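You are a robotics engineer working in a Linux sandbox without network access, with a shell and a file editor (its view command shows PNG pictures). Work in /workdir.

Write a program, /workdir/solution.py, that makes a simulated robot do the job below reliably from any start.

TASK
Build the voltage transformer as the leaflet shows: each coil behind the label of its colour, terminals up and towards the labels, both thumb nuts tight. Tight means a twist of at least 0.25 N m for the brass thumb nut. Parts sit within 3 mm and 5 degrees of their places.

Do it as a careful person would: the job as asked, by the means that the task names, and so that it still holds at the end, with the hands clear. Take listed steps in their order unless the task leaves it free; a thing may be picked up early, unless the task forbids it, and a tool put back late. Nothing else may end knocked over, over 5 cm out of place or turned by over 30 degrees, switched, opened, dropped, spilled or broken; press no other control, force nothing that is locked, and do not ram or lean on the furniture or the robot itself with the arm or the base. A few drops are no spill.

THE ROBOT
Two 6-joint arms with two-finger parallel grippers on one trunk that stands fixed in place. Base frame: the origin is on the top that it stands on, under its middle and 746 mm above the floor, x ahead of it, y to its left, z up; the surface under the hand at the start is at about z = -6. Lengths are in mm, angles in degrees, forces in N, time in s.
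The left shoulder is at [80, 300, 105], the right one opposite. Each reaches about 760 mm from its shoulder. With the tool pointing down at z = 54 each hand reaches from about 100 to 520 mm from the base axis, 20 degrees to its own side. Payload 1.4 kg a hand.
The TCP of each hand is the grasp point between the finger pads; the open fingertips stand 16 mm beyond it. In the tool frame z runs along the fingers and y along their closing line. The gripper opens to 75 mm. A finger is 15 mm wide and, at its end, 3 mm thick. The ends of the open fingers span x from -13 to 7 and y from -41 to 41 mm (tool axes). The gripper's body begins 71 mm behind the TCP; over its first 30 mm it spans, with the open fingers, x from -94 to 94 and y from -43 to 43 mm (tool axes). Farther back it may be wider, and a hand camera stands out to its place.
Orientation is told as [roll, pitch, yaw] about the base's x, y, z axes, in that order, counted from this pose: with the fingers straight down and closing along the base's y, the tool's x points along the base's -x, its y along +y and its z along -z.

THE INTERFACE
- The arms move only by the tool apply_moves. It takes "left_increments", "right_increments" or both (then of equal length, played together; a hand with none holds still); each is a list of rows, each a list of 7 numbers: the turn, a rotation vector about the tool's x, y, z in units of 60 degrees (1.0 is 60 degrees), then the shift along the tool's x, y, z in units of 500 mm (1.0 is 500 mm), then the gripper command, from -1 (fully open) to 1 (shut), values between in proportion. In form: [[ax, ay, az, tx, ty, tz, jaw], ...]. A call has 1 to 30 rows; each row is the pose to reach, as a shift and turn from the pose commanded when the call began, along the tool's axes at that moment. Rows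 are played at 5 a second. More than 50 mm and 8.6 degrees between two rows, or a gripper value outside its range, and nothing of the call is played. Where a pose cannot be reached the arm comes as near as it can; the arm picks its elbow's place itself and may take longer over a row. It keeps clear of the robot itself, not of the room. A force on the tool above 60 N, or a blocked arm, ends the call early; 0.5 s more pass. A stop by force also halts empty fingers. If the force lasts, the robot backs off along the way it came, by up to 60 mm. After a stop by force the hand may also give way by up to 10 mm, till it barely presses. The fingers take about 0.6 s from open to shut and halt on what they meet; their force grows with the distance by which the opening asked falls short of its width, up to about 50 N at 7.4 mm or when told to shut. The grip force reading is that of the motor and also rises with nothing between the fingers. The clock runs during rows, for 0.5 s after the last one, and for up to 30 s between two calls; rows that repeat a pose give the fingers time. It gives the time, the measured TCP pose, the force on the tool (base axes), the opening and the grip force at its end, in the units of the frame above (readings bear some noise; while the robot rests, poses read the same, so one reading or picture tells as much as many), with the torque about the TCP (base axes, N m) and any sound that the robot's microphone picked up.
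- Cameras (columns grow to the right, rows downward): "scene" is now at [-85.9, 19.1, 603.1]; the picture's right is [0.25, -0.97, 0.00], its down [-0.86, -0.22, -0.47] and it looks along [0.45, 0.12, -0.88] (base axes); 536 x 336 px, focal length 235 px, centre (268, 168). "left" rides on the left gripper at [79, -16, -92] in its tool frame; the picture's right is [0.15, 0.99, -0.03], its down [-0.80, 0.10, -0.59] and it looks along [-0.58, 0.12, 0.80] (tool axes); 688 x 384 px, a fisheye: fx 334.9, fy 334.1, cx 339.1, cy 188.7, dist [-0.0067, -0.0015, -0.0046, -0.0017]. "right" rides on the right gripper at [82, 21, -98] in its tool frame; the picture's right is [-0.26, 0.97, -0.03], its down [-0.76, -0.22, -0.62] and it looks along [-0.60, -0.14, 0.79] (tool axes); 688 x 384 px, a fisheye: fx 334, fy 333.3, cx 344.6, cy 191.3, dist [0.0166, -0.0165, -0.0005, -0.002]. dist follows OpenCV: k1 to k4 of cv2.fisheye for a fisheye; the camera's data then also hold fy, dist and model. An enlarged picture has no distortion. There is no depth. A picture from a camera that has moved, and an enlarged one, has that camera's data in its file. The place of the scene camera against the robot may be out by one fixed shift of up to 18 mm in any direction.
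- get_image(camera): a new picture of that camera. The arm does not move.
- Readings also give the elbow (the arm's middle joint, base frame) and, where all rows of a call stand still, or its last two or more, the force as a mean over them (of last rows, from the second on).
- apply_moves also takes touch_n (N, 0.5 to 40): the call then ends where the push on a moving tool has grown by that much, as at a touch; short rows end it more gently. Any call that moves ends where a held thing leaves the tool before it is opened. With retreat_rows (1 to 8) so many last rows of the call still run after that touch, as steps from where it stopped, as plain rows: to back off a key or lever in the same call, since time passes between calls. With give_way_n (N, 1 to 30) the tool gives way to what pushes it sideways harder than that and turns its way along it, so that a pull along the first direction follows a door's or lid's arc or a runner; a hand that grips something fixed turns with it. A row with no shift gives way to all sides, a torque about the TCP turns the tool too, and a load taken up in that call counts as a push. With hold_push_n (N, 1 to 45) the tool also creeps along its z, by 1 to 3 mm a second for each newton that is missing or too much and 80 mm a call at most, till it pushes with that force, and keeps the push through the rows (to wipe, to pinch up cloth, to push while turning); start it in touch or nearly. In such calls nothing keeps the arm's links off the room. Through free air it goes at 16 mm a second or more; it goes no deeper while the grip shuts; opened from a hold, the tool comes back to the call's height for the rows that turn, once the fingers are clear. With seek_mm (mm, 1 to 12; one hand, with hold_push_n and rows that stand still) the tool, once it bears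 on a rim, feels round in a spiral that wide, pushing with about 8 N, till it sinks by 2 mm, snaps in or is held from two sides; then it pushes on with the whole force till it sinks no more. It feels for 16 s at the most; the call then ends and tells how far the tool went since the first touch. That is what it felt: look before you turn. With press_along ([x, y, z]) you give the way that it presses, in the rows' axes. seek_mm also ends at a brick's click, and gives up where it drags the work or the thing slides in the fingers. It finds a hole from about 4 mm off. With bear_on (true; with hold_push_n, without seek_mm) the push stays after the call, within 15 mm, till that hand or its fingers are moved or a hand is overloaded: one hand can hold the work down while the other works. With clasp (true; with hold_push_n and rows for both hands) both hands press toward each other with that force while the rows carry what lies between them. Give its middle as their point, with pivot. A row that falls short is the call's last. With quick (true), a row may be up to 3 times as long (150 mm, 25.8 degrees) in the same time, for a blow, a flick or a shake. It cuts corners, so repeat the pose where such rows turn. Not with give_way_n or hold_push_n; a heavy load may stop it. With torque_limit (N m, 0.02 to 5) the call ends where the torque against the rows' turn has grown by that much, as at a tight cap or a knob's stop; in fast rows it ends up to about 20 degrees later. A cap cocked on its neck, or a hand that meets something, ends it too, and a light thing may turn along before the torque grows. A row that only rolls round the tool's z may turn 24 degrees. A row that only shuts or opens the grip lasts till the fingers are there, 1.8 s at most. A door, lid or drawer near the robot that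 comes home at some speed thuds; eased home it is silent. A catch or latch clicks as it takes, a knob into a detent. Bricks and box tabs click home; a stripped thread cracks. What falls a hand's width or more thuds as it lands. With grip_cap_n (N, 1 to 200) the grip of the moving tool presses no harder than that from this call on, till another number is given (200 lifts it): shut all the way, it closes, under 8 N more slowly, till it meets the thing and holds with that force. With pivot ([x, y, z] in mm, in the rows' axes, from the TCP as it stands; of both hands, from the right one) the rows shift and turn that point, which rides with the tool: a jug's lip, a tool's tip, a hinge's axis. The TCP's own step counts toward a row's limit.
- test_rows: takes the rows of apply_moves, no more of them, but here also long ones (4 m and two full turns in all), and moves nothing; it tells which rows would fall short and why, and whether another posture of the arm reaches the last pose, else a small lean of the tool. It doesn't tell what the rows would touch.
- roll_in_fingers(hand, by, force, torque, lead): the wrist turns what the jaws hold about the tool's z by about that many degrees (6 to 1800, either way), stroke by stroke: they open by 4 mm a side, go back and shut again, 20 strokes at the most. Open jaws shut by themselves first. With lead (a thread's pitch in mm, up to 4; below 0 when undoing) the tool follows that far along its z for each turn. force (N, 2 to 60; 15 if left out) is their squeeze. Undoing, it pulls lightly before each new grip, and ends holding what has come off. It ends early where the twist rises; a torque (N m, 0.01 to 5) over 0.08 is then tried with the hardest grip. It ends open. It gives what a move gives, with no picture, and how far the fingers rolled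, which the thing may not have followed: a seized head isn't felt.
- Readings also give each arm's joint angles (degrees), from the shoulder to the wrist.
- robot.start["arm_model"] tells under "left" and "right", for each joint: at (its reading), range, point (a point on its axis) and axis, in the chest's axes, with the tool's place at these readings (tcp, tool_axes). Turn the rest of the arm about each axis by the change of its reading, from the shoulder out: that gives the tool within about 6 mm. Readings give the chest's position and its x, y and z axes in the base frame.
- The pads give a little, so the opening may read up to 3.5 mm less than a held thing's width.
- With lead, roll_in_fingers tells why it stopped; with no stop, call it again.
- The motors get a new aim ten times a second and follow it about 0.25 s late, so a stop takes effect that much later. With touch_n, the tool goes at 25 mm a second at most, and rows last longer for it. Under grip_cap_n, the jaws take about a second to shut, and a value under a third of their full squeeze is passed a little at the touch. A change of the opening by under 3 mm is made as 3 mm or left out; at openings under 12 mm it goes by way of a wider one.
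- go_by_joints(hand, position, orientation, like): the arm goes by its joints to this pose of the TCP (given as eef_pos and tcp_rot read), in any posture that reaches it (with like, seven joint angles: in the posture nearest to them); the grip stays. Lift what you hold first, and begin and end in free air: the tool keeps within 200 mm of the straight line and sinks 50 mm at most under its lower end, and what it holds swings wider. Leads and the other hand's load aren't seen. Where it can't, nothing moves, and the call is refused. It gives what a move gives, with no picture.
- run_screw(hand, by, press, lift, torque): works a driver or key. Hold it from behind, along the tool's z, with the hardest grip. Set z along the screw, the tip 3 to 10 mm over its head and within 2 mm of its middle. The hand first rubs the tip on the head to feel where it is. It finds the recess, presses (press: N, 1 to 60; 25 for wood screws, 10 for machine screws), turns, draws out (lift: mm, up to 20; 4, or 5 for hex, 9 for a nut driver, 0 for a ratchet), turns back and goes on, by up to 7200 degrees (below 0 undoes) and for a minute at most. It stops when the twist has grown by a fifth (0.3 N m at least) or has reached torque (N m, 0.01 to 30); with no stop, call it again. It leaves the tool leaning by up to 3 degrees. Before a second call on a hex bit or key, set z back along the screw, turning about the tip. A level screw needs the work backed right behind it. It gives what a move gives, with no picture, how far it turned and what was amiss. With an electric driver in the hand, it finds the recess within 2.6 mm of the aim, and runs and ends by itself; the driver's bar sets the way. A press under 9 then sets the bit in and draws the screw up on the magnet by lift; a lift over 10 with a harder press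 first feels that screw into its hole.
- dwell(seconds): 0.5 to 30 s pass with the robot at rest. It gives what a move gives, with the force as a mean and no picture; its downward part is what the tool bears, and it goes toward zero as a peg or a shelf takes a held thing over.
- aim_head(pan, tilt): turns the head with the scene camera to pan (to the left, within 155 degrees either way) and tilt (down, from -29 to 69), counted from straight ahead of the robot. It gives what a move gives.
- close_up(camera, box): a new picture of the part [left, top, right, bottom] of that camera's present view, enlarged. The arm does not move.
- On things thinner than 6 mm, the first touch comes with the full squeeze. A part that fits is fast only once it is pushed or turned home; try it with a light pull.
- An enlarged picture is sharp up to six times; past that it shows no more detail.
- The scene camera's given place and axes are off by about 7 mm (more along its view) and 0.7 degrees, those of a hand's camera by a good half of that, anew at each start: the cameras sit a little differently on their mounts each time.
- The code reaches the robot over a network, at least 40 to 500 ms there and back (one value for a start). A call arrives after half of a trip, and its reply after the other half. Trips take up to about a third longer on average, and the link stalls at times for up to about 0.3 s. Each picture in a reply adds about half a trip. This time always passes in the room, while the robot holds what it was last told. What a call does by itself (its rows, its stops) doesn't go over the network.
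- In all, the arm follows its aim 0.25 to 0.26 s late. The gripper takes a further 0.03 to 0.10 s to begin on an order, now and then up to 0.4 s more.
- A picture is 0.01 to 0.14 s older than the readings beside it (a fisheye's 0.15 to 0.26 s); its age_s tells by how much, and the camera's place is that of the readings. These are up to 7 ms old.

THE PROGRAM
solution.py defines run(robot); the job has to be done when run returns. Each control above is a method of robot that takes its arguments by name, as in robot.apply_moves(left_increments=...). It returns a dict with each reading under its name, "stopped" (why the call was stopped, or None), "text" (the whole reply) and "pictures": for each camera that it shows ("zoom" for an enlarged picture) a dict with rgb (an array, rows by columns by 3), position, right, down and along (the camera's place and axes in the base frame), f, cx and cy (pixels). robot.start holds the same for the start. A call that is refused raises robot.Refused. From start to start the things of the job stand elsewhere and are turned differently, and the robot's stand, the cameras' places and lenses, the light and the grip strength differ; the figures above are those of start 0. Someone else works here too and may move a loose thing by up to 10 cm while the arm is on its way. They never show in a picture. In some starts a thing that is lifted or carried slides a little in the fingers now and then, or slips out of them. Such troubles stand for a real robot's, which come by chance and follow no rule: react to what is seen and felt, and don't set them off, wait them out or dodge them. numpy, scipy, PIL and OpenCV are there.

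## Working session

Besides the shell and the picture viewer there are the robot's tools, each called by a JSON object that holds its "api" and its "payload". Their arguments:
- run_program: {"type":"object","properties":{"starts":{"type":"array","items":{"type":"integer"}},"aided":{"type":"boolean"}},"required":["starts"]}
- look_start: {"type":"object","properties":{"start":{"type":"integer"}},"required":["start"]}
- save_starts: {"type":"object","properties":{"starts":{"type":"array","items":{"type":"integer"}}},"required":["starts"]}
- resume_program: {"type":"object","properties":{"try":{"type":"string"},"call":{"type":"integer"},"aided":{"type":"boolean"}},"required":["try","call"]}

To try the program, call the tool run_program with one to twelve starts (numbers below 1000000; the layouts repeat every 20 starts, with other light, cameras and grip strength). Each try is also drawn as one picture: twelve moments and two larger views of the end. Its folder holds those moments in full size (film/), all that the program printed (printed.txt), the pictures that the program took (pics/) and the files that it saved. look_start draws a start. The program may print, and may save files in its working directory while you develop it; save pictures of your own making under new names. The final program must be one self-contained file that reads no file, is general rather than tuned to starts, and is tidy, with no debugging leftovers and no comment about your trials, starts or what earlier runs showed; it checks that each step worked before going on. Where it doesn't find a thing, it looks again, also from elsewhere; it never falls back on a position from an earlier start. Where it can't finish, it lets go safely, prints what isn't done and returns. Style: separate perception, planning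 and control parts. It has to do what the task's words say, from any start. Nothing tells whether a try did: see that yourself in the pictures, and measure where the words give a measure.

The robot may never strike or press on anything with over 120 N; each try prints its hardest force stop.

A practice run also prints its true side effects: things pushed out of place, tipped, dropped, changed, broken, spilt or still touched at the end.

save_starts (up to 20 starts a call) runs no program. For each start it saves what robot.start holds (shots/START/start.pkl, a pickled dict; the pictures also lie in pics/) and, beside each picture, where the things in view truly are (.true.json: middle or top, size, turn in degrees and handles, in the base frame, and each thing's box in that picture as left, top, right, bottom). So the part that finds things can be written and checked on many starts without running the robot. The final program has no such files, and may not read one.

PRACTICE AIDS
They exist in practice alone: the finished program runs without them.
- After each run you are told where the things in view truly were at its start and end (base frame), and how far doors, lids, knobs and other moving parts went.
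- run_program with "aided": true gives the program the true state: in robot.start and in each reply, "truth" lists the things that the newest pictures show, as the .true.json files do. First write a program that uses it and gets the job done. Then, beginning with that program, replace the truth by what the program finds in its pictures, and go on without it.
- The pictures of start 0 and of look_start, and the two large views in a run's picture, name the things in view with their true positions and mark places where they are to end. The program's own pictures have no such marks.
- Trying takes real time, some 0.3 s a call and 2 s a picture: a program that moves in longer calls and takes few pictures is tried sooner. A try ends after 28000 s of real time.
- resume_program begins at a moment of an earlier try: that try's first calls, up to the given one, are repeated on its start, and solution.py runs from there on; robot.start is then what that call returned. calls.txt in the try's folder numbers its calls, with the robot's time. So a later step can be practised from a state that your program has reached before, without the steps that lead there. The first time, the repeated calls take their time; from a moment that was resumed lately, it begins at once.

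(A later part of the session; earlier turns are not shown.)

```bash
cd /workdir && cat src/g_plan.py
```

```text
# ======================================================================================
# Planning: clear paths, grips and the way of a part to its seat
# ======================================================================================

LEVERS = np.radians([450, 450, 380, 240, 180, 110])  # mm that the hand goes for a degree of each joint
FOLDED = np.array([0.0, -32.0, -6.0, -20.0, 0.0, 0.0])
HOVER = STUD_TOP + 12  # height on the core at which a part is brought over the studs
APPROACH_SLACK, RELEASE_SLACK = 18.0, 9.0  # how much wider than a part the fingers open
SLIDES = {COLLAR: 54.0, RED_COIL: 44.0, BLUE_COIL: 44.0}  # how far a part may slide home by itself
STROKE_OPENING, STROKE_STEP = 39.0, 6.0
DRAG_LENGTH = 60.0
CORE_REACH = 530.0  # how far from an arm the core may stand for parts to be brought over its studs


def distance_from_arms(pose):
    return min(norm((pose[:3, 3] - arm_root(side))[:2]) for side in SIDES)


def other(side):
    return "right" if side == "left" else "left"


class Clearance:
    """What one arm has to keep clear of, with the other arm where it is or else folded."""

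    def __init__(self, world, side, but=None, folded=False):
        self.world, self.arm = world, world.arms[side]
        twin = world.arms[other(side)]
        self.obstacles = [(body, pose, 6.0) for body, pose in world.fixtures()]
        self.obstacles += [(body, pose, 18.0 if folded else 10.0) for body, pose in
                           twin.bodies(FOLDED if folded else twin.joints, twin.opening)]
        self.obstacles += [(thing.shape.body, world.pose(thing), 8.0 if thing.kind is LEAFLET else 0.0)
                           for thing in world.things if thing.place not in (None, side) and thing is not but]
        self.middles = np.array([carry(pose, body.middle) for body, pose, _ in self.obstacles])
        self.radii = np.array([body.radius + extra for body, _, extra in self.obstacles])

    def body_gap(self, body, pose, far):
        near = norm(self.middles - carry(pose, body.middle), axis=1) < self.radii + body.radius + far
        for obstacle, where, extra in itertools.compress(self.obstacles, near):
            if body is not LINK_BODIES[0] or obstacle is not ARM_FOOT:
                far = body.gap(pose, obstacle, where, far + extra) - extra
        return far

    def gaps(self, joints, opening, far, in_transit=False):
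        """Each link's distance from all else. The fingers may be at the table, except in transit."""
        bodies = self.arm.bodies(joints, opening)
        load = self.world.held_by(self.arm.side)
        if in_transit and load:
            bodies.append((load.shape.body, bodies[-1][1] @ load.local))
        gaps = np.array([self.body_gap(body, pose, far) for body, pose in bodies], float)
        for index, (body, pose) in enumerate(bodies[3:], 3):
            gaps[index] = body.gap(pose, *bodies[0], gaps[index])
            if in_transit or body is self.arm.palm:
                lowest = (body.points @ pose[2, :3]).min() + pose[2, 3]
                gaps[index] = min(gaps[index], lowest - self.world.table_height)
        return gaps

    def overhang(self, joints):
        """How far the hand reaches out past the table, where walls may be."""
        tool = self.arm.root @ link_poses(joints)[-1]
        return max(0.0, self.world.overhang(carry(tool, self.arm.palm.points[::8])).max())


def plan_path(world, side, goal, opening, margin=22.0):
    """Joint postures that lead the arm to the goal in straight, clear legs, or None."""
    clearance, start = Clearance(world, side), world.arms[side].joints
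    end_gaps = [(end, clearance.gaps(end, opening, margin + 2, True)) for end in (start, goal)]
    overhang = 20 + max(map(clearance.overhang, (start, goal)))

    def spare(joints):
        if clearance.overhang(joints) > overhang:
            return -1.0
        needed = np.min([gaps - 1.5 + 0.1 * norm((joints - end) * LEVERS) for end, gaps in end_gaps], axis=0)
        needed[0] = min(needed[0], margin / 3)
        return (clearance.gaps(joints, opening, margin + 25, True) - np.minimum(needed, margin)).min()

    def is_clear(a, b):
        length, gone = norm((b - a) * LEVERS), 6.0
        while gone < length:
            room = spare(a + (b - a) * gone / length)
            if room < 0:
                return False
            gone += 10 + room
        return True

    if is_clear(start, goal):
        return [goal]
    random = np.random.default_rng(0)
    for count, scatter in ((40, 0.5), (120, 1.0)):
        shares = np.clip(random.uniform(-0.3, 1.3, (count, 1)) + random.normal(0, 0.2, (count, 6)), 0, 1)
        vias = start + (goal - start) * shares + scatter * random.normal(
            (0, -16, -8, -4, 0, 0), (10, 14, 16, 12, 8, 8), (count, 6))
        vias = np.clip(vias, JOINT_LOW + 6, JOINT_HIGH - 6)
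        nodes = np.array([start, goal, *(via for via in vias if spare(via) >= 0)])
        lengths = norm((nodes[:, None] - nodes) * LEVERS, axis=2) ** 1.15 + 1
        checked = set()
        while len(checked) < 8 * count:
            onward = dijkstra(lengths, indices=1, return_predecessors=True)[1]
            if onward[0] < 0:
                break
            route = [0]
            while route[-1] != 1:
                leg = route[-1], onward[route[-1]]
                if leg not in checked and not is_clear(*nodes[list(leg)]):
                    lengths[leg] = lengths[leg[::-1]] = np.inf
                checked.add(leg)
                if lengths[leg] == np.inf:
                    break
                route.append(leg[1])
            else:
                return list(nodes[route[1:]])
    return None


@dataclass(frozen=True, eq=False)
class Grip:
    pose: np.ndarray  # of the tool, in the part's frame
    width: float
    cost: float = 0.0


def grips_of(kind, rest=np.eye(4)):
    """The ways to hold a part that lies so: fingers flat on two sides, leaning about their closing line."""
    corners = kind.shape.body.points
    corners = carry(rest, corners[corners[:, 2] <= COIL_HEIGHT])
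    low, high = corners.min(axis=0), corners.max(axis=0)
    foot = inverse(rest) @ shift(*(low + high)[:2] / 2)
    spots = np.mgrid[-30:8:0.5, -14:17:0.5].reshape(2, -1).T
    sides = ConvexHull(PAD).equations
    pad = np.insert(spots[(spots @ sides[:, :2].T + sides[:, 2] <= 0.2).all(axis=1)], 1, 0, axis=1)
    yaws = range(0, 360 // kind.symmetry if abs(rest[2, 2]) > 0.5 else 360, 90)
    grips = []
    for yaw, tilt, aside in itertools.product(yaws, range(-48, 67, 6), (-15, 0, 15) if kind is COLLAR else (0,)):
        width = (high - low)[0 if yaw % 180 else 1]
        lean = turn(-tilt * Y) @ DOWN
        points = carry(lean, pad)
        height = max(1.5, high[2] - 22) - points[:, 2].min()
        middle = points[points[:, 2] + height < high[2], 0].mean()
        if 20 < width < FULL_OPENING - 12:
            grips.append(Grip(foot @ turn(yaw * Z) @ shift(aside - middle, 0, height) @ lean, width,
                              (tilt / 50) ** 2 + abs(aside) / 30))
    return grips


def lowest(points, poses):
    """For each pose, the height of the lowest of the points."""
    return (poses[..., 2, :3] @ points.T).min(axis=-1) + poses[..., 2, 3]


def backed_off(tools, share=1.0, rise=None):
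    """The tool poses at a share of their way out: straight up by a rise, else up and along the fingers."""
    tools = np.array(tools)
    tools[..., :3, 3] += share * (48 * unit(Z - tools[..., :3, 2]) if rise is None else rise * Z)
    return tools


def room_at(arm, tools):
    """How many degrees the arm's joints have to spare at the tool poses."""
    return joint_room(arm.motors_for(arm.joints_for(tools)))


def free_radius(world, part, spots):
    """How far each spot on the table is from its edge and from all things but the part."""
    radius = -world.overhang(spots)
    for body, pose in world.fixtures() + [(thing.shape.body, world.pose(thing))
                                          for thing in world.lying() if thing is not part]:
        local = carry(inverse(pose), np.c_[spots, np.full(len(spots), world.table_height + 5)])
        radius = np.minimum(radius, norm(local - np.clip(local, body.low, body.high), axis=1))
    return radius


def spread_out(points, merit, spacing, count):
    """The best of the points, no two of them nearer than the spacing."""
    chosen, merit = [], np.array(merit, float)
    while len(chosen) < count and merit.max(initial=-np.inf) > -np.inf:
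        chosen.append(points[merit.argmax()])
        merit[norm(points - chosen[-1], axis=1) < spacing] = -np.inf
    return chosen


def free_spots(world, part, count):
    """Places on the table where the part can be set down."""
    spots = np.mgrid[80:560:20, -420:421:20].reshape(2, -1).T
    radius = np.minimum(free_radius(world, part, spots), 130)
    merit = np.where(radius > part.shape.body.radius + 20, radius - 0.1 * np.abs(spots[:, 1]), -np.inf)
    return spread_out(spots, merit, 65, count)


def vantages(world, point, count):
    """Postures in which a free hand's camera sees the point, from directions well apart."""
    cameras = shift(*point) @ np.array([
        turn(yaw * Z) @ turn(lean * Y) @ shift(z=distance) @ DOWN @ turn(roll * Z)
        for yaw, lean, distance, roll in itertools.product(range(0, 360, 30), (25, 45, 65), (220, 320, 450),
                                                           range(0, 360, 30))])
    options = [(norm(camera[:3, 3] - point) / 200 - min(room, 20) / 20, side, camera)
               for side, arm in world.arms.items() if not world.held_by(side)
               for camera, room in zip(cameras, room_at(arm, cameras @ inverse(arm.mount))) if room > 3]
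    clearances = {side: Clearance(world, side, folded=True) for side in SIDES}
    chosen, sights = [], []
    for _, side, camera in sorted(options, key=lambda option: option[0]):
        if len(chosen) < count and all(angle_between(camera[:3, 2], sight) > 45 for sight in sights):
            clearance = clearances[side]
            joints = clearance.arm.joints_for(camera @ inverse(clearance.arm.mount))
            if (clearance.gaps(joints, FULL_OPENING, 40, True)[1:].min() >= 30 and not clearance.overhang(joints)
                    and not any(solid.hides(carry(inverse(pose), [point]), carry(inverse(pose), camera[:3, 3]), 0)
                                for body, pose, _ in clearance.obstacles for solid in body.solids)):
                chosen.append((side, joints))
                sights.append(camera[:3, 2])
    return chosen


@dataclass
class Hold:
    """An arm holding a part at one pose."""
    side: str
    grip: Grip
    pose: np.ndarray
    rise: float  # how far the way out leads straight up, or None on the table
    is_seat: bool
    short_by: float  # how far above a seat the fingers have to let go


def likeness(failures, side, tools):
    """What it costs that tool poses resemble those of failed attempts, each of them (side, tool)."""
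    cost = np.zeros(len(tools))
    for failed_side, failed in failures:
        if failed_side == side:
            apart = norm(tools[:, :3, 3] - failed[:3, 3], axis=1) / 50
            turned = norm(tools[:, :3, :3] - failed[:3, :3], axis=(1, 2)) / 0.4
            cost += np.exp(-apart ** 2) * (0.5 + np.exp(-turned ** 2))
    return cost


class Router:
    """Finds how a part gets to its seat, set down and taken anew on the way where need be."""

    REGRIP_COST = 5.0

    def __init__(self, world, part, seat, failures):
        self.world, self.part, self.failures = world, part, failures
        self.clearances = {side: Clearance(world, side, part, folded=True) for side in SIDES}
        self.rests = part.kind.rests if part.tumbled else part.kind.rests[:1]
        self.hands = [(side, grip) for rest in self.rests for grip in grips_of(part.kind, rest) for side in SIDES]
        if part.place in SIDES:
            self.hands.append((part.place, Grip(inverse(part.local), world.arms[part.place].opening + 2)))
        self.rises = {0: HOVER - seat[2, 3]}  # at the stations on the core, the way up past the studs
        if part.place == "core":
            self.rises[1] = HOVER - part.local[2, 3]
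        self.ways = np.array([turn(yaw * Z) for yaw in np.arange(0, 360, 360 / part.kind.symmetry)])
        self.stations, self.short_by = [], {}
        self.costs = np.zeros((0, len(self.hands), len(self.ways)))
        self.add_stations([world.pose(world.core) @ seat])
        self.add_stations([world.pose(part)])
        if part.place in SIDES:
            self.costs[1] = np.inf

    def add_stations(self, poses):
        """Rates each hand, grip and way round at these poses of the part by the joints' room."""
        rise = self.rises.get(len(self.stations))
        costs = np.full((len(poses), *self.costs.shape[1:]), np.inf)
        for index, (side, grip) in enumerate(self.hands):
            tools = np.reshape(poses, (-1, 1, 4, 4)) @ (self.ways @ grip.pose)
            pads = np.vstack([np.insert(PAD, 1, y, axis=1) for y in both((grip.width + APPROACH_SLACK) / 2)])
            fair = (lowest(pads, tools) > self.world.table_height + 0.5) & (tools[..., 2, 2] < -0.3)
            fair &= np.abs(tools[..., 2, 1]) < 0.5
            tools = tools[fair]
            room = room_at(self.world.arms[side], np.array([tools, backed_off(tools, 1, rise)])).min(axis=0)
            cost = grip.cost / 2 + 4 * np.exp(-room.clip(0) / 5) + 6 * np.abs(tools[:, 2, 1])
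            costs[:, index][fair] = np.where(room > 1.5, cost + likeness(self.failures, side, tools), np.inf)
        self.stations += poses
        self.costs = np.concatenate([self.costs, costs])

    def add_free_spots(self):
        self.add_stations([self.world.on_table(*spot, yaw) @ rest
                           for spot in free_spots(self.world, self.part, 12 if self.part.tumbled else 24)
                           for rest in self.rests
                           for yaw in range(0, 360 // self.part.kind.symmetry if abs(rest[2, 2]) > 0.5 else 360, 30)])

    def check(self, station, hand, way):
        """Adds what obstacles cost to one rating."""
        side, grip = self.hands[hand]
        clearance = self.clearances[side]
        tool = self.stations[station] @ self.ways[way] @ grip.pose
        rise, slack = self.rises.get(station), APPROACH_SLACK if station else RELEASE_SLACK
        gap, short_by, cost = 20.0, np.inf, clearance.overhang(clearance.arm.joints_for(tool)) / 40
        for share in (1, 0.5, 0) if rise is None else np.linspace(1, 0, pieces(rise, 6) + 1):
            pose = backed_off(tool, share, rise) if share else shift(z=2 if station else 4) @ tool
            here = clearance.gaps(clearance.arm.joints_for(pose), grip.width + slack, gap).min()
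            if not station and here < 8 and short_by <= SLIDES.get(self.part.kind, 0):
                break
            gap, short_by = here, 0 if station else share * rise
            if gap < 2:
                cost = np.inf
                break
        self.short_by[station, hand, way] = short_by
        self.costs[station, hand, way] += cost + short_by / 15 + 4 * math.exp(-max(gap, 0) / 5)

    def hold(self, station, hand, way):
        return Hold(*self.hands[hand], self.stations[station] @ self.ways[way], self.rises.get(station),
                    station == 0, self.short_by[station, hand, way])

    def cheapest(self):
        """The best route by the present ratings, as (station, hand, way) in order."""
        best = self.costs.min(axis=2)
        holding, links = best[0], []
        for _ in range(3):
            lying = best[1:] + holding
            via = best[1:] + lying.min(axis=1, keepdims=True) + self.REGRIP_COST
            links.append((np.where(via.min(axis=0) < holding, 1 + via.argmin(axis=0), 0), lying.argmin(axis=1)))
            holding = np.minimum(holding, via.min(axis=0))
        hand = len(self.hands) - 1 if self.part.place in SIDES else np.argmin(best[1] + holding)
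        route = [] if self.part.place in SIDES else [(1, hand)]
        for next_station, next_hand in reversed(links):
            station = next_station[hand]
            if station:
                route += [(station, hand), (station, next_hand[station - 1])]
                hand = route[-1][1]
        return [(*stop, self.costs[stop].argmin()) for stop in route + [(0, hand)]]

    def route(self):
        """The holds from where the part is to its seat, or None."""
        while True:
            route = self.cheapest()
            cost = sum(self.costs[stop] for stop in route)
            unchecked = [stop for stop in route if stop not in self.short_by]
            if cost > self.REGRIP_COST and len(self.stations) == 2:
                self.add_free_spots()
            elif cost == np.inf:
                return None
            elif not unchecked:
                trace("route", self.part.kind.name, round(cost, 1), len(self.short_by), [(self.hands[h][0], self.stations[s][:2, 3].round(), round(angle_between(self.hands[h][1].pose[:3, 0], Z) - 90), round(self.costs[s, h, w], 1), round(self.short_by[s, h, w])) for s, h, w in route])
                return [self.hold(*stop) for stop in route]
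            else:
                self.check(*min(unchecked))

    def is_beyond_reach(self):
        return np.isinf(self.costs[1]).all()

    def resting_place(self):
        """A hold in which the held part can be set down."""
        self.add_free_spots()
        while self.costs[1:, -1].min() < np.inf:
            station, way = np.unravel_index(self.costs[1:, -1].argmin(), self.costs[1:, -1].shape)
            stop = station + 1, len(self.hands) - 1, way
            if stop in self.short_by:
                return self.hold(*stop)
            self.check(*stop)
        raise Setback(f"there is no place for the {self.part.kind.name}")


def longest_run(flags):
    """The indices of the longest unbroken row of true flags round a circle."""
    breaks = np.flatnonzero(~np.r_[False, flags, flags, False])
    best = np.diff(breaks).argmax()
    return np.arange(breaks[best], breaks[best + 1] - 1) % len(flags)


def plan_stroke(world, nut, seat, failures):
    """How to turn a nut on its stud: (side, grip at the stroke's middle, half its angle), or None."""
    ways = np.array([turn(yaw * Z) for yaw in np.arange(0, 360, STROKE_STEP)])
    rises = np.array([shift(z=height) for height in (0, THREAD_LENGTH, THREAD_LENGTH + 20)])
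    clearances = {side: Clearance(world, side, nut, folded=True) for side in SIDES}
    options = []
    for side, grip in itertools.product(SIDES, grips_of(NUT)):
        grips = shift(z=2) @ ways @ grip.pose
        tools = world.pose(world.core) @ seat @ grips
        fair = room_at(world.arms[side], rises[:, None] @ tools).min(axis=0) > 3
        cost = 40 * grip.cost + 20 * likeness(failures, side, tools).max()
        options.append((min(180, STROKE_STEP * len(longest_run(fair))) - cost, cost, side, grips, tools, fair))
    best, stroke = -np.inf, None
    for hope, cost, side, grips, tools, fair in sorted(options, key=lambda option: -option[0]):
        if hope > best:
            fair[fair] = [(clearances[side].gaps(joints, STROKE_OPENING, 8) > (6, 6, 6, 5, 2.5)).all()
                          and clearances[side].overhang(joints) < 40 for joints in world.arms[side].joints_for(tools[fair])]
            run = longest_run(fair)
            half = min(90, STROKE_STEP * ((len(run) - 1) // 2))
            if half > 0 and 2 * half - cost > best:
                best, stroke = 2 * half - cost, (side, grips[run[len(run) // 2]], half)
    return stroke


def fingertips_on(world, part, side):
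    """Tool poses that set the shut fingertips on a part's top."""
    pose, fingers = world.pose(part), finger_body(0).points
    top = np.r_[carry(pose, part.shape.body.middle)[:2], carry(pose, part.shape.body.points)[:, 2].max()]
    outward = heading(top - arm_root(side))
    tools = np.array([turn((outward + yaw) * Z) @ turn(-tilt * Y) @ turn(roll * Z) @ DOWN for yaw, tilt, roll
                      in itertools.product(range(-30, 31, 10), range(10, 71, 5), range(-120, 121, 10))])
    tips = fingers[(tools[:, 2, :3] @ fingers.T).argmin(axis=1)]
    tools[:, :3, 3] = top - (tools[:, :3, :3] @ tips[..., None])[..., 0]
    return tools[(tips[:, 2] > 15) & (lowest(world.arms[side].palm.points, tools) > world.table_height + 10)]


def limb_grips(world):
    """Tool poses that hold the bare core by the top of a limb, which is as wide as the yoke."""
    return np.array([world.pose(world.core) @ shift(x, 0, LIMB_TOP - YOKE_HEIGHT) @ turn(yaw * Z) @ grip.pose
                     for grip in grips_of(YOKE) for x in both(LIMB_X) for yaw in range(0, 360, 90)])


def plan_drag(world, thing, failures):
    """How a hand draws a far thing nearer over the table: (side, tool pose, shift), or None."""
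    outline, is_core = carry(world.pose(thing), thing.shape.body.points[::3]), thing is world.core
    options = []
    for side, arm in world.arms.items():
        tools = limb_grips(world) if is_core else fingertips_on(world, thing, side)
        rooms = room_at(arm, np.array([tools, backed_off(tools)])).min(axis=0)
        for slant in range(-60, 61, 15):
            pull = DRAG_LENGTH * turn((heading(arm_root(side) - outline.mean(axis=0)) + slant) * Z)[:3, 0]
            lane = free_radius(world, thing, np.linspace(outline + pull / 3, outline + pull, 3).reshape(-1, 3)[:, :2]).min()
            costs = 4 * np.exp(-rooms.clip(0) / 5) + 4 * math.exp(-max(lane, 0) / 15) + abs(slant) / 40
            costs += likeness(failures, side, tools)
            options += [(cost, side, tool, pull) for cost, tool, room in zip(costs, tools, rooms) if room > 1 and lane > 3]
    clearances = {side: Clearance(world, side, None if is_core else thing, folded=True) for side in SIDES}
    opening = LIMB_WIDTH + APPROACH_SLACK if is_core else 0
    options.sort(key=lambda option: option[0])
    for needed, (_, side, tool, pull) in itertools.product((5, (-2, 3, 3, 3, 3)), options):
        if all((clearances[side].gaps(world.arms[side].joints_for(pose), opening, 8) > needed).all()
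               for pose in (tool, shift(*pull) @ tool, backed_off(tool))):
            return side, tool, pull
    return None
```

```bash
cd /workdir && cat src/h_control.py
```

```text
# ======================================================================================
# Control: moving the arms
# ======================================================================================

HARDEST, SPINNING_SQUEEZE = 200.0, 15.0  # N
TIGHT = 0.42  # N m: the 0.25 that the job asks for, and a margin for the rough reading


class Setback(Exception):
    """A step went wrong in a way that a new attempt may mend."""


class NoPath(Setback):
    """The arm can't get to a posture, and hasn't moved."""


class Arm:
    """Drives one arm to true poses, making up for its learnt errors, its sag and its friction."""

    def __init__(self, robot, world, side, aims):
        self.robot, self.world, self.side, self.state = robot, world, side, world.arms[side]
        self.aims = aims  # the motor angles last commanded, of both arms
        self.lead = np.zeros(6)  # how far the command has to lie beyond the wanted motor angles
        self.wanted = self.state.motors
        self.opening = FULL_OPENING
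        self.reading = robot.start

    def rows(self, aims, opening):
        """Motor angles as the rows of one call."""
        back = inverse(link_poses(self.aims[self.side])[-1])
        twists = np.array([to_twist(back @ link_poses(aim)[-1]) for aim in aims]) / np.repeat([60, 500], 3)
        return {self.side + "_increments": np.insert(twists, 6, 1 - 2 * opening / FULL_OPENING, axis=1).tolist()}

    def reaches(self, tool):
        """Whether the robot, which keeps clear of itself, would take the tool there."""
        aims = np.linspace(self.aims[self.side], self.state.motors_for(self.state.joints_for(tool)), 9)
        short = re.search(r"fall short: row ([\d, ]+)", self.robot.test_rows(**self.rows(aims, self.opening))["text"])
        return not short or str(len(aims)) not in short[1]

    def send(self, aims, opening, **options):
        """Plays one call; tells what kept the arm from its end, if anything."""
        self.reading = self.robot.apply_moves(**self.rows(aims, opening), **options)
        self.world.take(self.reading)
        self.aims[self.side], self.opening = aims[-1], opening
        if self.reading["stopped"]:
            self.aims.update({side: arm.motors for side, arm in self.world.arms.items()})
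        elif "out of reach" in self.reading["text"] and norm((aims[-1] - self.lead - self.state.motors) * LEVERS) > 12:
            self.aims[self.side], self.lead = self.state.motors, np.zeros(6)
            return "the arm doesn't get there"
        return self.reading["stopped"]

    def aims_along(self, path, step):
        """Motor angles for rows that lead through the postures, at most step mm apart."""
        aims = [self.aims[self.side]]
        for joints in path:
            self.wanted = self.state.motors_for(joints)
            aim = np.clip(self.wanted + self.lead, JOINT_LOW - 1, JOINT_HIGH + 1)
            tools = [link_poses(between)[-1] for between in np.linspace(aims[-1], aim, 5)]
            twists = 4 * np.array([to_twist(inverse(a) @ b) for a, b in zip(tools, tools[1:])])
            count = max(pieces(norm(twists[:, :3], axis=1).max(), 7.0), pieces(norm(twists[:, 3:], axis=1).max(), step))
            aims += list(np.linspace(aims[-1], aim, count + 1)[1:])
        return aims[1:]

    def follow(self, path, step=30.0, rest=2, **options):
        aims = self.aims_along(path, step)
        aims += aims[-1:] * rest
        for rows in np.array_split(aims, pieces(len(aims), 30)):
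            stop = self.send(rows, self.opening, **options)
            load = self.world.held_by(self.side)
            if load and (self.state.opening < 8 or "left the tool" in (stop or "")):
                trace("SLIP", load.kind.name, self.world.pose(load)[:3, 3])
                self.world.lose(load)
                raise Setback(f"the {load.kind.name} slipped out of the fingers")
            if stop:
                raise Setback(stop)

    def travel(self, goal, short_by=0.0):
        """Goes to a posture on a clear path, or stops that far before its end."""
        path = plan_path(self.world, self.side, goal, max(self.opening, self.state.opening))
        if path is None:
            raise NoPath("the arm has no clear path")
        path.insert(0, self.state.joints)
        gone = np.cumsum([0, *norm(np.diff(path, axis=0) * LEVERS, axis=1)])
        end = gone[-1] - short_by
        if end > 0:
            last = np.array([np.interp(end, gone, angles) for angles in np.transpose(path)])
            self.follow(path[1:np.searchsorted(gone, end)] + [last])

    def glide(self, tool, step=8.0, rest=2, **options):
        """Moves the tool on a straight line."""
        here = self.state.tool
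        count = pieces(norm(tool[:3, 3] - here[:3, 3]), 15)
        tools = np.array([blend(here, tool, share) for share in np.linspace(0, 1, count + 1)[1:]])
        self.follow(self.state.joints_for(tools), step, rest, **options)

    @contextlib.contextmanager
    def excursion(self):
        """Brings the tool straight back to where it is now, whatever happens in between."""
        tool = self.state.tool
        try:
            yield
        finally:
            self.glide(tool, 10)

    def lag(self):
        """By what shift the tool has come to rest short of where it was sent."""
        return (link_poses(self.wanted)[-1] - link_poses(self.state.motors)[-1])[:3, 3]

    def learn_lead(self, gain=0.7, bearing=False):
        """Makes up for the last move's lag in the next. While bearing on something, not in height."""
        wanted = self.wanted
        if bearing:
            wanted = solve_joints(shift(z=-self.lag()[2]) @ link_poses(wanted)[-1])
        self.lead = np.clip(self.lead + gain * (wanted - self.state.motors), -6, 6)

    def settle(self, tool, tolerance=1.2):
        for _ in range(5):
            self.glide(tool)
            self.learn_lead()
            if norm(self.lag() * (1, 1, 1.5)) < tolerance:
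                break

    def twist(self, point):
        """The moment on the tool about the upright through the point, in N m."""
        lever = (self.state.tool[:3, 3] - point) / 1000
        return self.reading[self.side + "_moment"][2] + np.cross(lever, self.reading[self.side + "_wrist_force"])[2]

    def open(self, opening):
        self.send([self.aims[self.side]] * 4, min(opening, FULL_OPENING))

    def shut(self, force):
        self.send([self.aims[self.side]] * 7, 0.0, grip_cap_n=force)

    def grasp(self, width, force):
        """Shuts the fingers on something that wide, or else opens them again."""
        opening = self.opening
        self.shut(force)
        trace("width", self.state.opening, self.reading[self.side + "_finger_force"])
        if not -8 < self.state.opening - width < 3:
            self.open(opening)
            raise Setback("the fingers missed their hold")

    def fold(self):
        if norm((self.state.joints - FOLDED) * LEVERS) > 25:
            self.lead = np.zeros(6)
            self.travel(FOLDED)


class Wrench:
    """A hand that turns a thumb nut on its stud. Angles count clockwise from a stroke's middle."""

    def __init__(self, arm, nut, seat, grip, half_stroke):
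        self.arm, self.world, self.nut, self.seat = arm, arm.world, nut, seat
        self.grip, self.half_stroke = grip, half_stroke
        self.angle, self.step = 0.0, 10.0
        self.idle_twist = 0.1  # what the turning hand reads with nothing in it

    @property
    def height(self):
        return self.world.off_seat(self.nut, self.seat)[5]

    def tool(self, angle):
        return self.world.pose(self.world.core) @ self.seat @ shift(z=self.height) @ turn(-angle * Z) @ self.grip

    def sweep(self, end):
        """Turns the hand to that angle and gives the twist that it reads there."""
        angles = np.linspace(self.angle, end, pieces(abs(end - self.angle), 6.5) + 1)[1:]
        self.angle = end
        self.arm.follow(self.arm.state.joints_for(np.array([self.tool(angle) for angle in angles])))
        return self.arm.twist(self.world.pose(self.nut)[:3, 3])

    def swing_back(self):
        self.sweep(-self.half_stroke)
        self.arm.learn_lead(0.4)

    @contextlib.contextmanager
    def gripping(self, force):
        self.arm.shut(force)
        try:
            yield
        finally:
            self.arm.open(STROKE_OPENING)

    def spin(self):
        """A stroke with a grip so light that it slips once the nut is down."""
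        with self.gripping(SPINNING_SQUEEZE):
            self.sweep(self.half_stroke)
        self.nut.local = shift(z=-THREAD_PITCH * self.half_stroke / 180) @ self.nut.local

    def tighten(self):
        """A stroke in small steps with the hardest grip; tells whether the nut is tight."""
        twists = [0.0]
        with self.gripping(HARDEST):
            while self.angle < self.half_stroke and np.mean(twists[-2:]) < self.idle_twist + TIGHT + 0.05:
                twists.append(self.sweep(min(self.half_stroke, self.angle + self.step)))
                if twists[-1] > self.idle_twist + 0.12:
                    self.step = 3.0
        trace("twists", np.array(twists))
        if twists[-1] < self.idle_twist + TIGHT:
            return False
        end = self.angle
        self.idle_twist = np.mean([self.sweep(end - back) for back in (9, 6, 3, 0)][2:])
        trace("idle", self.idle_twist)
        return np.mean(twists[-2:]) > self.idle_twist + TIGHT
```

```bash
cd /workdir && cat src/i_job.py
```

```text
# ======================================================================================
# Control: the steps of the job
# ======================================================================================

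SQUEEZE = {COLLAR: 30.0, RED_COIL: 35.0, BLUE_COIL: 35.0}  # N; the other parts take the hardest grip
ATTEMPTS = 10
HEAD_AIMS = ((0, 58), (40, 55), (-40, 55))


class Fitter:
    def __init__(self, robot):
        self.robot = robot
        self.world = World(robot.start)
        self.eyes = Eyes(robot, self.world)
        aims = {side: arm.motors for side, arm in self.world.arms.items()}
        self.arms = {side: Arm(robot, self.world, side, aims) for side in SIDES}
        self.trying, self.failures = [], []  # each as (side, tool pose)

    def use(self, side):
        """The arm, with the other one out of its way."""
        self.arms[other(side)].fold()
        return self.arms[side]

    # Looking round

    def take_bearings(self, side, count=2):
        """Measures the nearest things in the hand camera's view, which tells where the arm is."""
        things = sorted((thing for thing in self.world.lying() if thing.kind is not LEAFLET),
                        key=lambda thing: norm(self.eyes.seen_by(side, thing)()[:3, 3]) / thing.shape.body.radius ** 0.5)
        for thing in things:
            if count and self.eyes.follow(thing, side):
                count -= 1

    def look_round(self, fallen):
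        for pan, tilt in HEAD_AIMS:
            if self.world.lost():
                self.eyes.aim_head(pan, tilt)
                self.eyes.search("scene", fallen)
        self.eyes.aim_head(*HEAD_AIMS[0])

    def views_of(self, point, count):
        """Takes a hand's camera to one view of the point after another, and tells which hand's."""
        for side, joints in vantages(self.world, point, count):
            with contextlib.suppress(NoPath):
                arm = self.use(side)
                arm.opening = FULL_OPENING
                arm.travel(joints)
                self.take_bearings(side, 1)
                yield side

    def find(self, thing):
        world, eyes = self.world, self.eyes
        fallen = thing is not world.core
        self.look_round(fallen)
        if thing.place:
            middle = carry(world.pose(thing), thing.shape.body.middle)
            for side in self.views_of(middle + thing.shape.body.radius * Z, 2 * fallen):
                if eyes.identify_at(thing, side, middle[:2], fallen):
                    break
            return
        for spot in eyes.blind_spots(thing):
            for side in self.views_of(spot, 2):
                eyes.search(side, fallen)
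                if thing.place:
                    return
        raise Setback(f"the {thing.kind.name} is nowhere to be seen")

    def find_on_core(self, part, seat):
        """Looks for a part that was lost over its seat at all heights of the limb or stud."""
        world = self.world
        if part.last_seen is None:
            return False
        last = inverse(world.pose(world.core) @ seat) @ part.last_seen
        if norm(last[:2, 3]) > 20:
            return False
        quarter = 90 * round(heading(last[:3, 0]) / 90)
        top = carry(world.pose(world.core) @ seat, (STUD_TOP - seat[2, 3] + 2) * Z)
        for side in itertools.chain(SIDES, self.views_of(top, 3)):
            for height in np.arange(0, STUD_TOP - seat[2, 3] + 6, 12):
                part.place, part.local = "core", seat @ shift(z=height) @ turn(quarter * Z)
                if self.eyes.compare(part, side):
                    return True
                part.place = None
        return False

    def take_stock(self):
        """Folds the arms and checks that all things are still where they were."""
        for arm in self.arms.values():
            arm.fold()
        for thing in self.world.lying():
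            if thing.kind is not LEAFLET and self.eyes.follow(thing, "scene") is False:
                self.world.lose(thing)

    def get_ready(self):
        """Finds the things and learns the errors of both arms."""
        world = self.world
        self.eyes.search("scene")
        for side in SIDES:
            self.eyes.measure_mount(side)
            self.take_bearings(side)
        for side, arm in self.arms.items():
            tool = arm.state.tool
            if world.leaflet.place and arm.state.palm.gap(tool, LEAFLET.shape.body, world.pose(world.leaflet), 50) < 50:
                along = world.pose(world.leaflet)[:3, 0]
                arm.glide(shift(*110 * along * np.sign(along @ (arm_root(side) - tool[:3, 3]))) @ tool, 15, 0)
            arm.fold()
        self.look_round(False)
        if not world.core.place:
            self.find(world.core)
        for side, arm in self.arms.items():
            toward = np.clip(heading(world.pose(world.core)[:3, 3] - arm_root(side)), -50, 50)
            for wrist in ((-15, 20, 35), (-25, -20, -35)):
                with contextlib.suppress(NoPath):
                    arm.travel(np.array([toward, -15, 0, *wrist]))
                    self.take_bearings(side)
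                    if world.lost():
                        self.eyes.search(side)
            arm.fold()

    def read_labels(self):
        """1 if the red label is at the core's +x end, else -1."""
        world = self.world
        for camera in itertools.chain(["scene"], self.views_of(carry(world.pose(world.core), (0, LABEL_YS[0], 20)), 4)):
            self.eyes.follow(world.core, camera)
            if abs(world.red_side) >= 8:
                return np.sign(world.red_side)
        raise Setback("the labels can't be seen")

    # Taking and setting down

    def see_lying(self, thing, side, sure=True):
        seen = self.eyes.compare(thing, side) if thing.place == "core" else self.eyes.follow(thing, side)
        if seen is False:
            self.world.lose(thing)
            raise Setback(f"the {thing.kind.name} isn't where it was")
        if seen is None and sure:
            raise Setback(f"the hand's camera can't see the {thing.kind.name}")

    def see_held(self, part):
        if not any(self.eyes.inspect(part, part.place, play=play) for play in (1, 3)):
            raise Setback(f"it can't be seen how the {part.kind.name} sits in the fingers")

    def approach(self, thing, side, grip, opening, rise=None):
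        """Takes the open hand, by sight, to where its way in to the grip on the thing begins."""
        arm = self.use(side)
        arm.lead, arm.opening = np.zeros(6), min(opening, FULL_OPENING)
        for short_by in (70, 0):
            arm.travel(arm.state.joints_for(backed_off(self.world.pose(thing) @ grip, 1, rise)), short_by)
            self.see_lying(thing, side, not short_by)
        return arm

    def close_in(self, thing, arm, grip, rise=None):
        for share in (0.2,) if rise is None else (0.7, 0.4, 0.15):
            arm.glide(backed_off(self.world.pose(thing) @ grip, share, rise))
            arm.learn_lead()
            self.see_lying(thing, arm.side, False)
        arm.settle(self.world.pose(thing) @ grip)

    def pick(self, part, hold):
        grip = inverse(self.world.pose(part)) @ hold.pose @ hold.grip.pose
        arm = self.approach(part, hold.side, grip, hold.grip.width + APPROACH_SLACK, hold.rise)
        with arm.excursion():
            self.close_in(part, arm, grip, hold.rise)
            arm.grasp(hold.grip.width, SQUEEZE.get(part.kind, HARDEST))
            part.place, part.local = arm.side, inverse(hold.grip.pose)
            arm.glide(shift(z=10) @ arm.state.tool, 4, 0)
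        arm.learn_lead()
        self.see_held(part)

    def set_down(self, part, hold):
        world, arm = self.world, self.use(hold.side)
        arm.travel(arm.state.joints_for(backed_off(hold.pose @ inverse(part.local))))
        arm.learn_lead()
        self.take_bearings(arm.side, 1)
        self.eyes.inspect(part, arm.side)
        tool = hold.pose @ inverse(part.local)
        with arm.excursion():
            arm.settle(shift(z=8) @ tool, 2.5)
            arm.glide(shift(z=-2.5) @ tool, 3)
            world.lay(part, world.pose(part), 3.0)
            arm.open(hold.grip.width + APPROACH_SLACK)
            arm.lead = np.zeros(6)
        self.see_lying(part, arm.side, False)

    def drag(self, thing):
        """Draws a thing that is too far off nearer: the core by a limb, a part with the fingertips."""
        world = self.world
        plan = plan_drag(world, thing, self.failures)
        if plan is None:
            raise Setback(f"no hand gets at the {thing.kind.name}")
        side, tool, pull = plan
        trace("drag", side, tool[:3, 3], pull, world.arms[side].joints_for(tool))
        self.trying = [(side, tool)]
        opening, hover = (LIMB_WIDTH + APPROACH_SLACK, 0) if thing is world.core else (0, 5)
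        grip = inverse(world.pose(thing)) @ shift(z=hover) @ tool
        arm = self.approach(thing, side, grip, opening)
        self.close_in(thing, arm, grip)
        tool = shift(z=-2 * hover) @ world.pose(thing) @ grip
        try:
            if opening:
                arm.grasp(LIMB_WIDTH, HARDEST)
            for share in np.linspace(0, 1, 5):
                arm.glide(shift(*share * pull) @ tool, 4)
                trace("dragging", arm.lag(), arm.reading[side + "_wrist_force"])
        finally:
            world.lay(thing, arm.state.tool @ inverse(grip), 6.0)
            arm.glide(arm.state.tool)
            arm.open(opening)
            arm.glide(backed_off(arm.state.tool, 1.6))
        self.see_lying(thing, side)

    # Fitting

    def tool_over(self, part, seat, height):
        return self.world.pose(self.world.core) @ shift(z=height) @ seat @ inverse(part.local)

    def bring_over(self, part, seat):
        arm = self.use(part.place)
        for short_by in (60, 0):
            arm.travel(arm.state.joints_for(self.tool_over(part, seat, HOVER - seat[2, 3])), short_by)
            arm.learn_lead()
            self.see_lying(self.world.core, arm.side, not short_by)
            self.see_held(part)

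    def steer(self, part, seat, height, bearing):
        """Moves the held part to that height over the seat; gives the twist by which it is then off the seat."""
        arm = self.arms[part.place]
        arm.glide(self.tool_over(part, seat, height), 2 if bearing else 8)
        arm.learn_lead(0.6, bearing)
        if self.eyes.compare(part, arm.side) is False:
            self.see_held(part)
        off = self.world.off_seat(part, seat)
        trace("lower", off, "goal %.1f" % height, "lag", arm.lag(), arm.reading[arm.side + "_wrist_force"])
        return off

    def line_up(self, part, seat, mouth):
        """Brings the part just over the mouth, the height at which it meets the limb or stud."""
        off = self.world.off_seat(part, seat)
        for tries in range(14):
            miss = norm(off[3:5]) + (0 if part.kind is NUT else 0.4 * abs(off[2]))
            if off[5] < mouth + 4 and (miss < 0.45 + 0.12 * tries or off[5] < mouth + 0.8):
                return
            off = self.steer(part, seat, mouth + max(2, 0.3 * (off[5] - mouth)), False)
        raise Setback(f"the {part.kind.name} can't be lined up")

    def enter(self, part, seat, mouth):
        """Gets the part past the mouth. New landings vary the distance, which the camera tells least well."""
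        sight = -unit(inverse(self.eyes.seen_by(part.place, part)())[:2, 3])
        for landing in range(7):
            aim = seat @ shift(*1.8 * math.sin(2.4 * landing) * sight)
            self.line_up(part, aim, mouth)
            height = mouth
            for _ in range(4):
                height = self.steer(part, aim, min(height, mouth) - 3.5, True)[5]
                if height < mouth - 3:
                    return
            self.steer(part, aim, mouth + 6, False)
        raise Setback(f"the {part.kind.name} doesn't go on")

    def sink(self, part, seat, end):
        """Slides the part down to about that height over its seat."""
        height, stalls = self.world.off_seat(part, seat)[5], 0
        while height > end + 2 + min(stalls, 3):
            last, height = height, self.steer(part, seat, max(end - 1.5, height - 8) - stalls, True)[5]
            stalls = stalls + 1 if height > last - 1 else 0
            if stalls > 5:
                raise Setback(f"the {part.kind.name} sticks")

    def put_on(self, part, hold):
        world, arm = self.world, self.arms[hold.side]
        seat = inverse(world.pose(world.core)) @ hold.pose
        self.bring_over(part, seat)
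        rest = THREAD_LENGTH if part.kind is NUT else 0.0
        with arm.excursion():
            self.enter(part, seat, (LIMB_TOP if part.kind in SLIDES else STUD_TOP) - seat[2, 3])
            self.sink(part, seat, max(rest, hold.short_by))
            part.place, part.local = "core", shift(z=rest) @ seat
            arm.open(hold.grip.width + RELEASE_SLACK)
            arm.lead = np.zeros(6)
            seen = self.eyes.compare(part, arm.side)
            trace("seated", part.kind.name, seen, world.off_seat(part, seat))
            if not seen:
                world.lose(part)

    def screw_down(self, nut, seat):
        stroke = plan_stroke(self.world, nut, seat, self.failures)
        if stroke is None:
            raise Setback("no hand can turn the thumb nut")
        side, grip, half_stroke = stroke
        trace("stroke", side, half_stroke, angle_between(grip[:3, 0], Z) - 90)
        arm = self.use(side)
        wrench = Wrench(arm, nut, seat, grip, half_stroke)
        self.trying = [(side, wrench.tool(0))]
        arm.lead, arm.opening = np.zeros(6), STROKE_OPENING
        arm.travel(arm.state.joints_for(shift(z=20) @ wrench.tool(0)))
        self.see_lying(self.world.core, side, False)
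        with arm.excursion():
            arm.settle(wrench.tool(0), 2.0)
            self.eyes.compare(nut, side)
            free_turn = 360 * (wrench.height / THREAD_PITCH + 0.5)
            for turned in np.arange(0, free_turn + 1500, 2 * half_stroke):
                wrench.swing_back()
                self.eyes.compare(nut, side)
                trace("screw", self.world.off_seat(nut, seat)[3:], arm.lag())
                if wrench.height > 0.45 and turned < free_turn:
                    wrench.spin()
                elif wrench.tighten() and wrench.height < 2:
                    wrench.sweep(0)
                    return
        raise Setback("the thumb nut doesn't get tight")

    def is_seated(self, part, seat):
        if part.place != "core":
            return False
        off = inverse(seat) @ part.local
        highest = 2.5 + (THREAD_LENGTH if part.kind is NUT else 0)
        return norm(off[:2, 3]) < 2.5 and -2.5 < off[2, 3] < highest and angle_between(off[:3, 2], Z) < 5

    def advance(self, part, seat):
        """Does the next thing that brings the part nearer to being fitted."""
        world = self.world
        self.trying = []
        if not world.core.place:
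            self.find(world.core)
        elif not part.place:
            if not self.find_on_core(part, seat):
                self.find(part)
        elif self.is_seated(part, seat):
            if part.kind is NUT:
                self.screw_down(part, seat)
            world.fasten(part, seat)
        elif world.core.shape is CORE.shape and part.place == "table" and distance_from_arms(world.pose(world.core)) > CORE_REACH:
            self.drag(world.core)
        else:
            self.move_on(part, seat)

    def move_on(self, part, seat):
        """Does the first leg of the part's route to its seat."""
        router = Router(self.world, part, seat, self.failures)
        route = router.route()
        if route is None:
            if part.place == "table" and router.is_beyond_reach():
                return self.drag(part)
            raise Setback(f"the {part.kind.name} has no way to its seat")
        hold = route[0]
        self.trying = [(hold.side, hold.pose @ hold.grip.pose)]
        if not self.use(hold.side).reaches(hold.pose @ shift(z=hold.short_by) @ hold.grip.pose):
            trace("guard")
            self.failures += self.trying
        elif part.place not in SIDES:
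            self.pick(part, hold)
        elif hold.is_seat:
            self.put_on(part, hold)
        else:
            self.set_down(part, hold)

    def fit(self, kind, seat):
        world = self.world
        part = min((thing for thing in world.things if thing.kind is kind), key=lambda thing: not thing.place)
        self.failures = []
        for _ in range(ATTEMPTS):
            try:
                checkpoint(self, "fit", kind, seat)
                self.take_stock()
                if part.place and world.lost():
                    self.eyes.search("scene")
                for _ in range(12):
                    self.advance(part, seat)
                    if part not in world.things:
                        return
            except (Setback, self.robot.Refused) as setback:
                print(f"Setback with the {kind.name}: {setback}")
                self.failures += self.trying
                self.trying = []
        raise Setback(f"the {kind.name} couldn't be fitted")

    def build(self):
        world = self.world
        self.get_ready()
        red = self.read_labels()
        for step in STEPS:
            seats = [(kind, shift(red * x, 0, z)) for kind, x, z in step]
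            for kind, seat in sorted(seats, key=lambda item: -distance_from_arms(world.pose(world.core) @ item[1])):
                self.fit(kind, seat)

    def stand_clear(self):
        """Sets down what the hands still hold and takes them out of the way."""
        for side, arm in self.arms.items():
            part = self.world.held_by(side)
            try:
                if part:
                    self.set_down(part, Router(self.world, part, np.eye(4), []).resting_place())
                arm.fold()
            except (Setback, self.robot.Refused) as setback:
                print(f"The {side} hand isn't clear: {setback}")


def run(robot):
    fitter = Fitter(robot)
    try:
        fitter.build()
        print("The transformer is built and both thumb nuts are tight.")
    except (Setback, robot.Refused) as setback:
        left = ", ".join(thing.kind.name for thing in fitter.world.things if thing.kind not in (LEAFLET, CORE))
        print(f"Stopped, as {setback}. Not fitted: {left}.")
    finally:
        fitter.stand_clear()
```

```bash
cd /workdir && cat src/e_world.py
```

```text
# ======================================================================================
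# Perception: what is known of the table, the things and the robot's own errors
# ======================================================================================

class Belief:
    """A Kalman filter over named groups of numbers, corrected by measured poses."""

    def __init__(self):
        self.slots, self.mean, self.covariance = {}, np.zeros(0), np.zeros((0, 0))

    def __getitem__(self, name):
        return self.mean[self.slots[name]]

    def reset(self, name, spread, mean=0.0):
        if name not in self.slots:
            self.slots[name] = len(self.mean) + np.arange(len(spread))
            self.mean = np.pad(self.mean, (0, len(spread)))
            self.covariance = np.pad(self.covariance, (0, len(spread)))
        self.fade(name, spread, 0.0)
        self.mean[self.slots[name]] = mean

    def fade(self, name, spread, kept):
        slots = self.slots[name]
        self.mean[slots] *= kept
        self.covariance[slots] *= kept
        self.covariance[:, slots] *= kept
        self.loosen(name, math.sqrt(1 - kept ** 2) * np.array(spread))

    def loosen(self, name, spread):
        self.covariance[self.slots[name], self.slots[name]] += np.square(spread)

    def slopes(self, predict):
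        """How the predicted pose twists with each number."""
        back, step = inverse(predict()), 1e-3
        changes = []
        for slot in range(len(self.mean)):
            self.mean[slot] += step
            changes.append(back @ predict())
            self.mean[slot] -= step
        changes = np.array(changes) / step
        return np.c_[np.degrees(changes[:, (2, 0, 1), (1, 2, 0)]), changes[:, :3, 3]].T

    def doubt(self, predict):
        """The covariance of a twist of the predicted pose."""
        slopes = self.slopes(predict)
        return slopes @ self.covariance @ slopes.T

    def correct(self, predict, measured, noise, gate=60.0):
        """Takes in a measured pose, unless it is too unlikely."""
        slopes, before = self.slopes(predict), self.mean
        weight = np.linalg.inv(slopes @ self.covariance @ slopes.T + noise)
        miss = to_twist(inverse(predict()) @ measured)
        trace("miss", miss, miss @ weight @ miss)
        if miss @ weight @ miss > gate:
            return False
        gain = self.covariance @ slopes.T @ weight
        for _ in range(3):
            miss = to_twist(inverse(predict()) @ measured)
            self.mean = before + gain @ (miss + slopes @ (self.mean - before))
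        kept = np.eye(len(before)) - gain @ slopes
        self.covariance = kept @ self.covariance @ kept.T + gain @ noise @ gain.T
        return True


@dataclass(eq=False)
class Thing:
    kind: Kind
    place: str = None  # "table", "core", "left", "right", or None while that isn't known
    local: np.ndarray = None  # its pose in that place's frame
    tumbled: bool = False  # whether it last lay on another face than its bottom
    last_seen: np.ndarray = None  # its pose when it was lost
    shape: Shape = field(init=False)  # the core's grows with the parts on it

    def __post_init__(self):
        self.shape = self.kind.shape


def weight_on(joints):
    """Roughly how hard the arm's own weight turns each joint."""
    upper, fore, hand = np.radians(np.moveaxis(np.cumsum(joints[..., 1:4], axis=-1), -1, 0))
    swing = np.radians(joints[..., 4])
    wrist = -np.sin(hand) * (0.4 + 0.6 * np.cos(swing))
    elbow = np.cos(fore - 0.24) + 0.3 * wrist
    return np.stack([0 * swing, elbow + 1.5 * np.sin(upper), elbow, wrist,
                     -np.sin(swing) * np.cos(hand), 0 * swing], axis=-1)


class ArmState:
    """Where an arm truly is, given what its motors read and the errors learnt so far."""

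    WANDER = (0.2, 0.25, 0.25, 0.4, 0.35, 0.3)

    def __init__(self, side, belief, start):
        self.side, self.belief = side, belief
        self.told_mount = inverse(read_tool(start, side)) @ camera_pose(start["pictures"][side])
        self.palm = palm_body(self.told_mount)
        belief.reset((side, "root"), (0.5, 0.8, 0.3, 7, 3, 4), (0, -0.7, 0, 0, 0, 2))
        belief.reset((side, "offsets"), (0.8, 0.8, 1.2, 3.0, 2.0, 2.5))
        belief.reset((side, "flex"), [0.5] * 6, 0.4)
        belief.reset((side, "play"), [0.2] * 6, (0.12, 0.3, 0, 0, 0.15, 0))
        belief.reset((side, "wander"), self.WANDER)
        belief.reset((side, "mount"), (0.5, 0.5, 0.5, 3, 3, 6))
        self.motors, self.trailing = read_joints(start, side), 0.0
        self.take(start)

    def take(self, reading):
        motors = solve_joints(shift(*-arm_root(self.side)) @ read_tool(reading, self.side))
        moved = norm(motors - self.motors)
        if moved > 0.05:
            self.belief.fade((self.side, "wander"), self.WANDER, 0.95 * math.exp(-moved / 60))
        self.trailing = np.clip(self.trailing - (motors[0] - self.motors[0]) / 0.2, -1, 1)
        self.motors = motors
        self.opening = reading[self.side + "_grip_width"]

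    def error(self, joints):
        offsets, flex, play, wander = (self.belief[self.side, name]
                                       for name in ("offsets", "flex", "play", "wander"))
        weight = weight_on(joints)
        flank = np.tanh(weight / 0.08)
        flank[..., 0] = self.trailing
        return offsets + flex * weight + play * flank + wander

    def motors_for(self, joints):
        return joints - self.error(joints - self.error(joints - self.error(joints)))

    def joints_for(self, tools):
        return solve_joints(inverse(self.root) @ tools)

    @property
    def root(self):
        return shift(*arm_root(self.side)) @ from_twist(self.belief[self.side, "root"])

    @property
    def joints(self):
        return self.motors + self.error(self.motors)

    @property
    def tool(self):
        return self.root @ link_poses(self.joints)[-1]

    @property
    def mount(self):
        return self.told_mount @ from_twist(self.belief[self.side, "mount"])

    def bodies(self, joints, opening):
        """Upper arm, forearm, wrist, palm and fingers, each with its pose."""
        poses = self.root @ link_poses(joints)
        return list(zip([*LINK_BODIES, self.palm, finger_body(round(opening))], [*poses, poses[-1]]))


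class World:
    """All that is known, in a frame near the base frame in which the table is level."""

    def __init__(self, start):
        self.belief = Belief()
        self.belief.reset("table", [8.0], -5.0)
        self.belief.reset("head", (0.6, 0.6, 0.6, 5, 5, 9))
        self.belief.reset("mast", (7, 7, 7))
        self.told_head = camera_pose(start["pictures"]["scene"])
        self.arms = {side: ArmState(side, self.belief, start) for side in SIDES}
        self.things = [Thing(kind) for kind in (LEAFLET, CORE, RED_COIL, BLUE_COIL, COLLAR, COLLAR,
                                                NUT, NUT, BAR, YOKE)]
        self.leaflet, self.core = self.things[:2]
        self.red_side = 0  # below zero: the red label is at the core's -x end
        self.table_outline = np.array([arm_root(side)[:2] + (x, 0) for side in SIDES for x in both(40)])

    def take(self, reading):
        for arm in self.arms.values():
            arm.take(reading)

    @property
    def table_height(self):
        return self.belief["table"][0]

    def camera(self, name):
        if name in self.arms:
            return self.arms[name].tool @ self.arms[name].mount
        return shift(*self.belief["mast"]) @ self.told_head @ from_twist(self.belief["head"])

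    def on_table(self, x, y, yaw):
        return shift(x, y, self.table_height) @ turn(yaw * Z)

    def frame(self, thing):
        if thing.place == "table":
            return shift(z=self.table_height) @ from_twist(self.belief[thing])
        return self.pose(self.core) if thing.place == "core" else self.arms[thing.place].tool

    def pose(self, thing):
        return self.frame(thing) @ thing.local

    def put(self, thing, place, pose):
        thing.place = place
        thing.local = inverse(self.frame(thing)) @ pose

    def lay(self, thing, pose, spread, flat=True):
        """Notes that the thing lies on the table at about that pose: flat, or propped on something."""
        loose = 0.0 if flat else spread
        self.belief.reset(thing, (loose, loose, spread, spread, spread, loose), (0, 0, 0, *pose[:2, 3], 0))
        self.put(thing, "table", thing.shape.levelled(pose, self.table_height) if flat else pose)
        thing.tumbled = pose[2, 2] < 0.7

    def off_seat(self, part, seat):
        """The twist from a seat on the core to the part."""
        return to_twist(inverse(self.pose(self.core) @ seat) @ self.pose(part))

    def lose(self, thing):
        thing.last_seen, thing.place = self.pose(thing), None

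    def fasten(self, part, seat):
        """Makes a seated part one with the core, within the play that it has there."""
        pose = part.shape.levelled(part.local, seat[2, 3])
        pose[:2, 3] = np.clip(pose[:2, 3], seat[:2, 3] - SEAT_PLAY, seat[:2, 3] + SEAT_PLAY)
        self.core.shape = self.core.shape.joined(part.shape, pose)
        self.things.remove(part)

    def held_by(self, side):
        return next((thing for thing in self.things if thing.place == side), None)

    def lying(self):
        return [thing for thing in self.things if thing.place == "table"]

    def lost(self):
        return [thing for thing in self.things if not thing.place]

    def widen_table(self, points):
        points = np.vstack([self.table_outline, points])
        self.table_outline = points[ConvexHull(points).vertices]

    def overhang(self, points):
        """How far each point lies outside the table's outline."""
        along = unit(np.roll(self.table_outline, -1, axis=0) - self.table_outline)
        outward = along[:, ::-1] * (1, -1)
        return (points[..., :2] @ outward.T - (self.table_outline * outward).sum(axis=1)).max(axis=-1)

    def fixtures(self):
        return [(MAST, np.eye(4)), (HEAD, np.eye(4))] + [(ARM_FOOT, shift(*arm_root(side))) for side in SIDES]
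```

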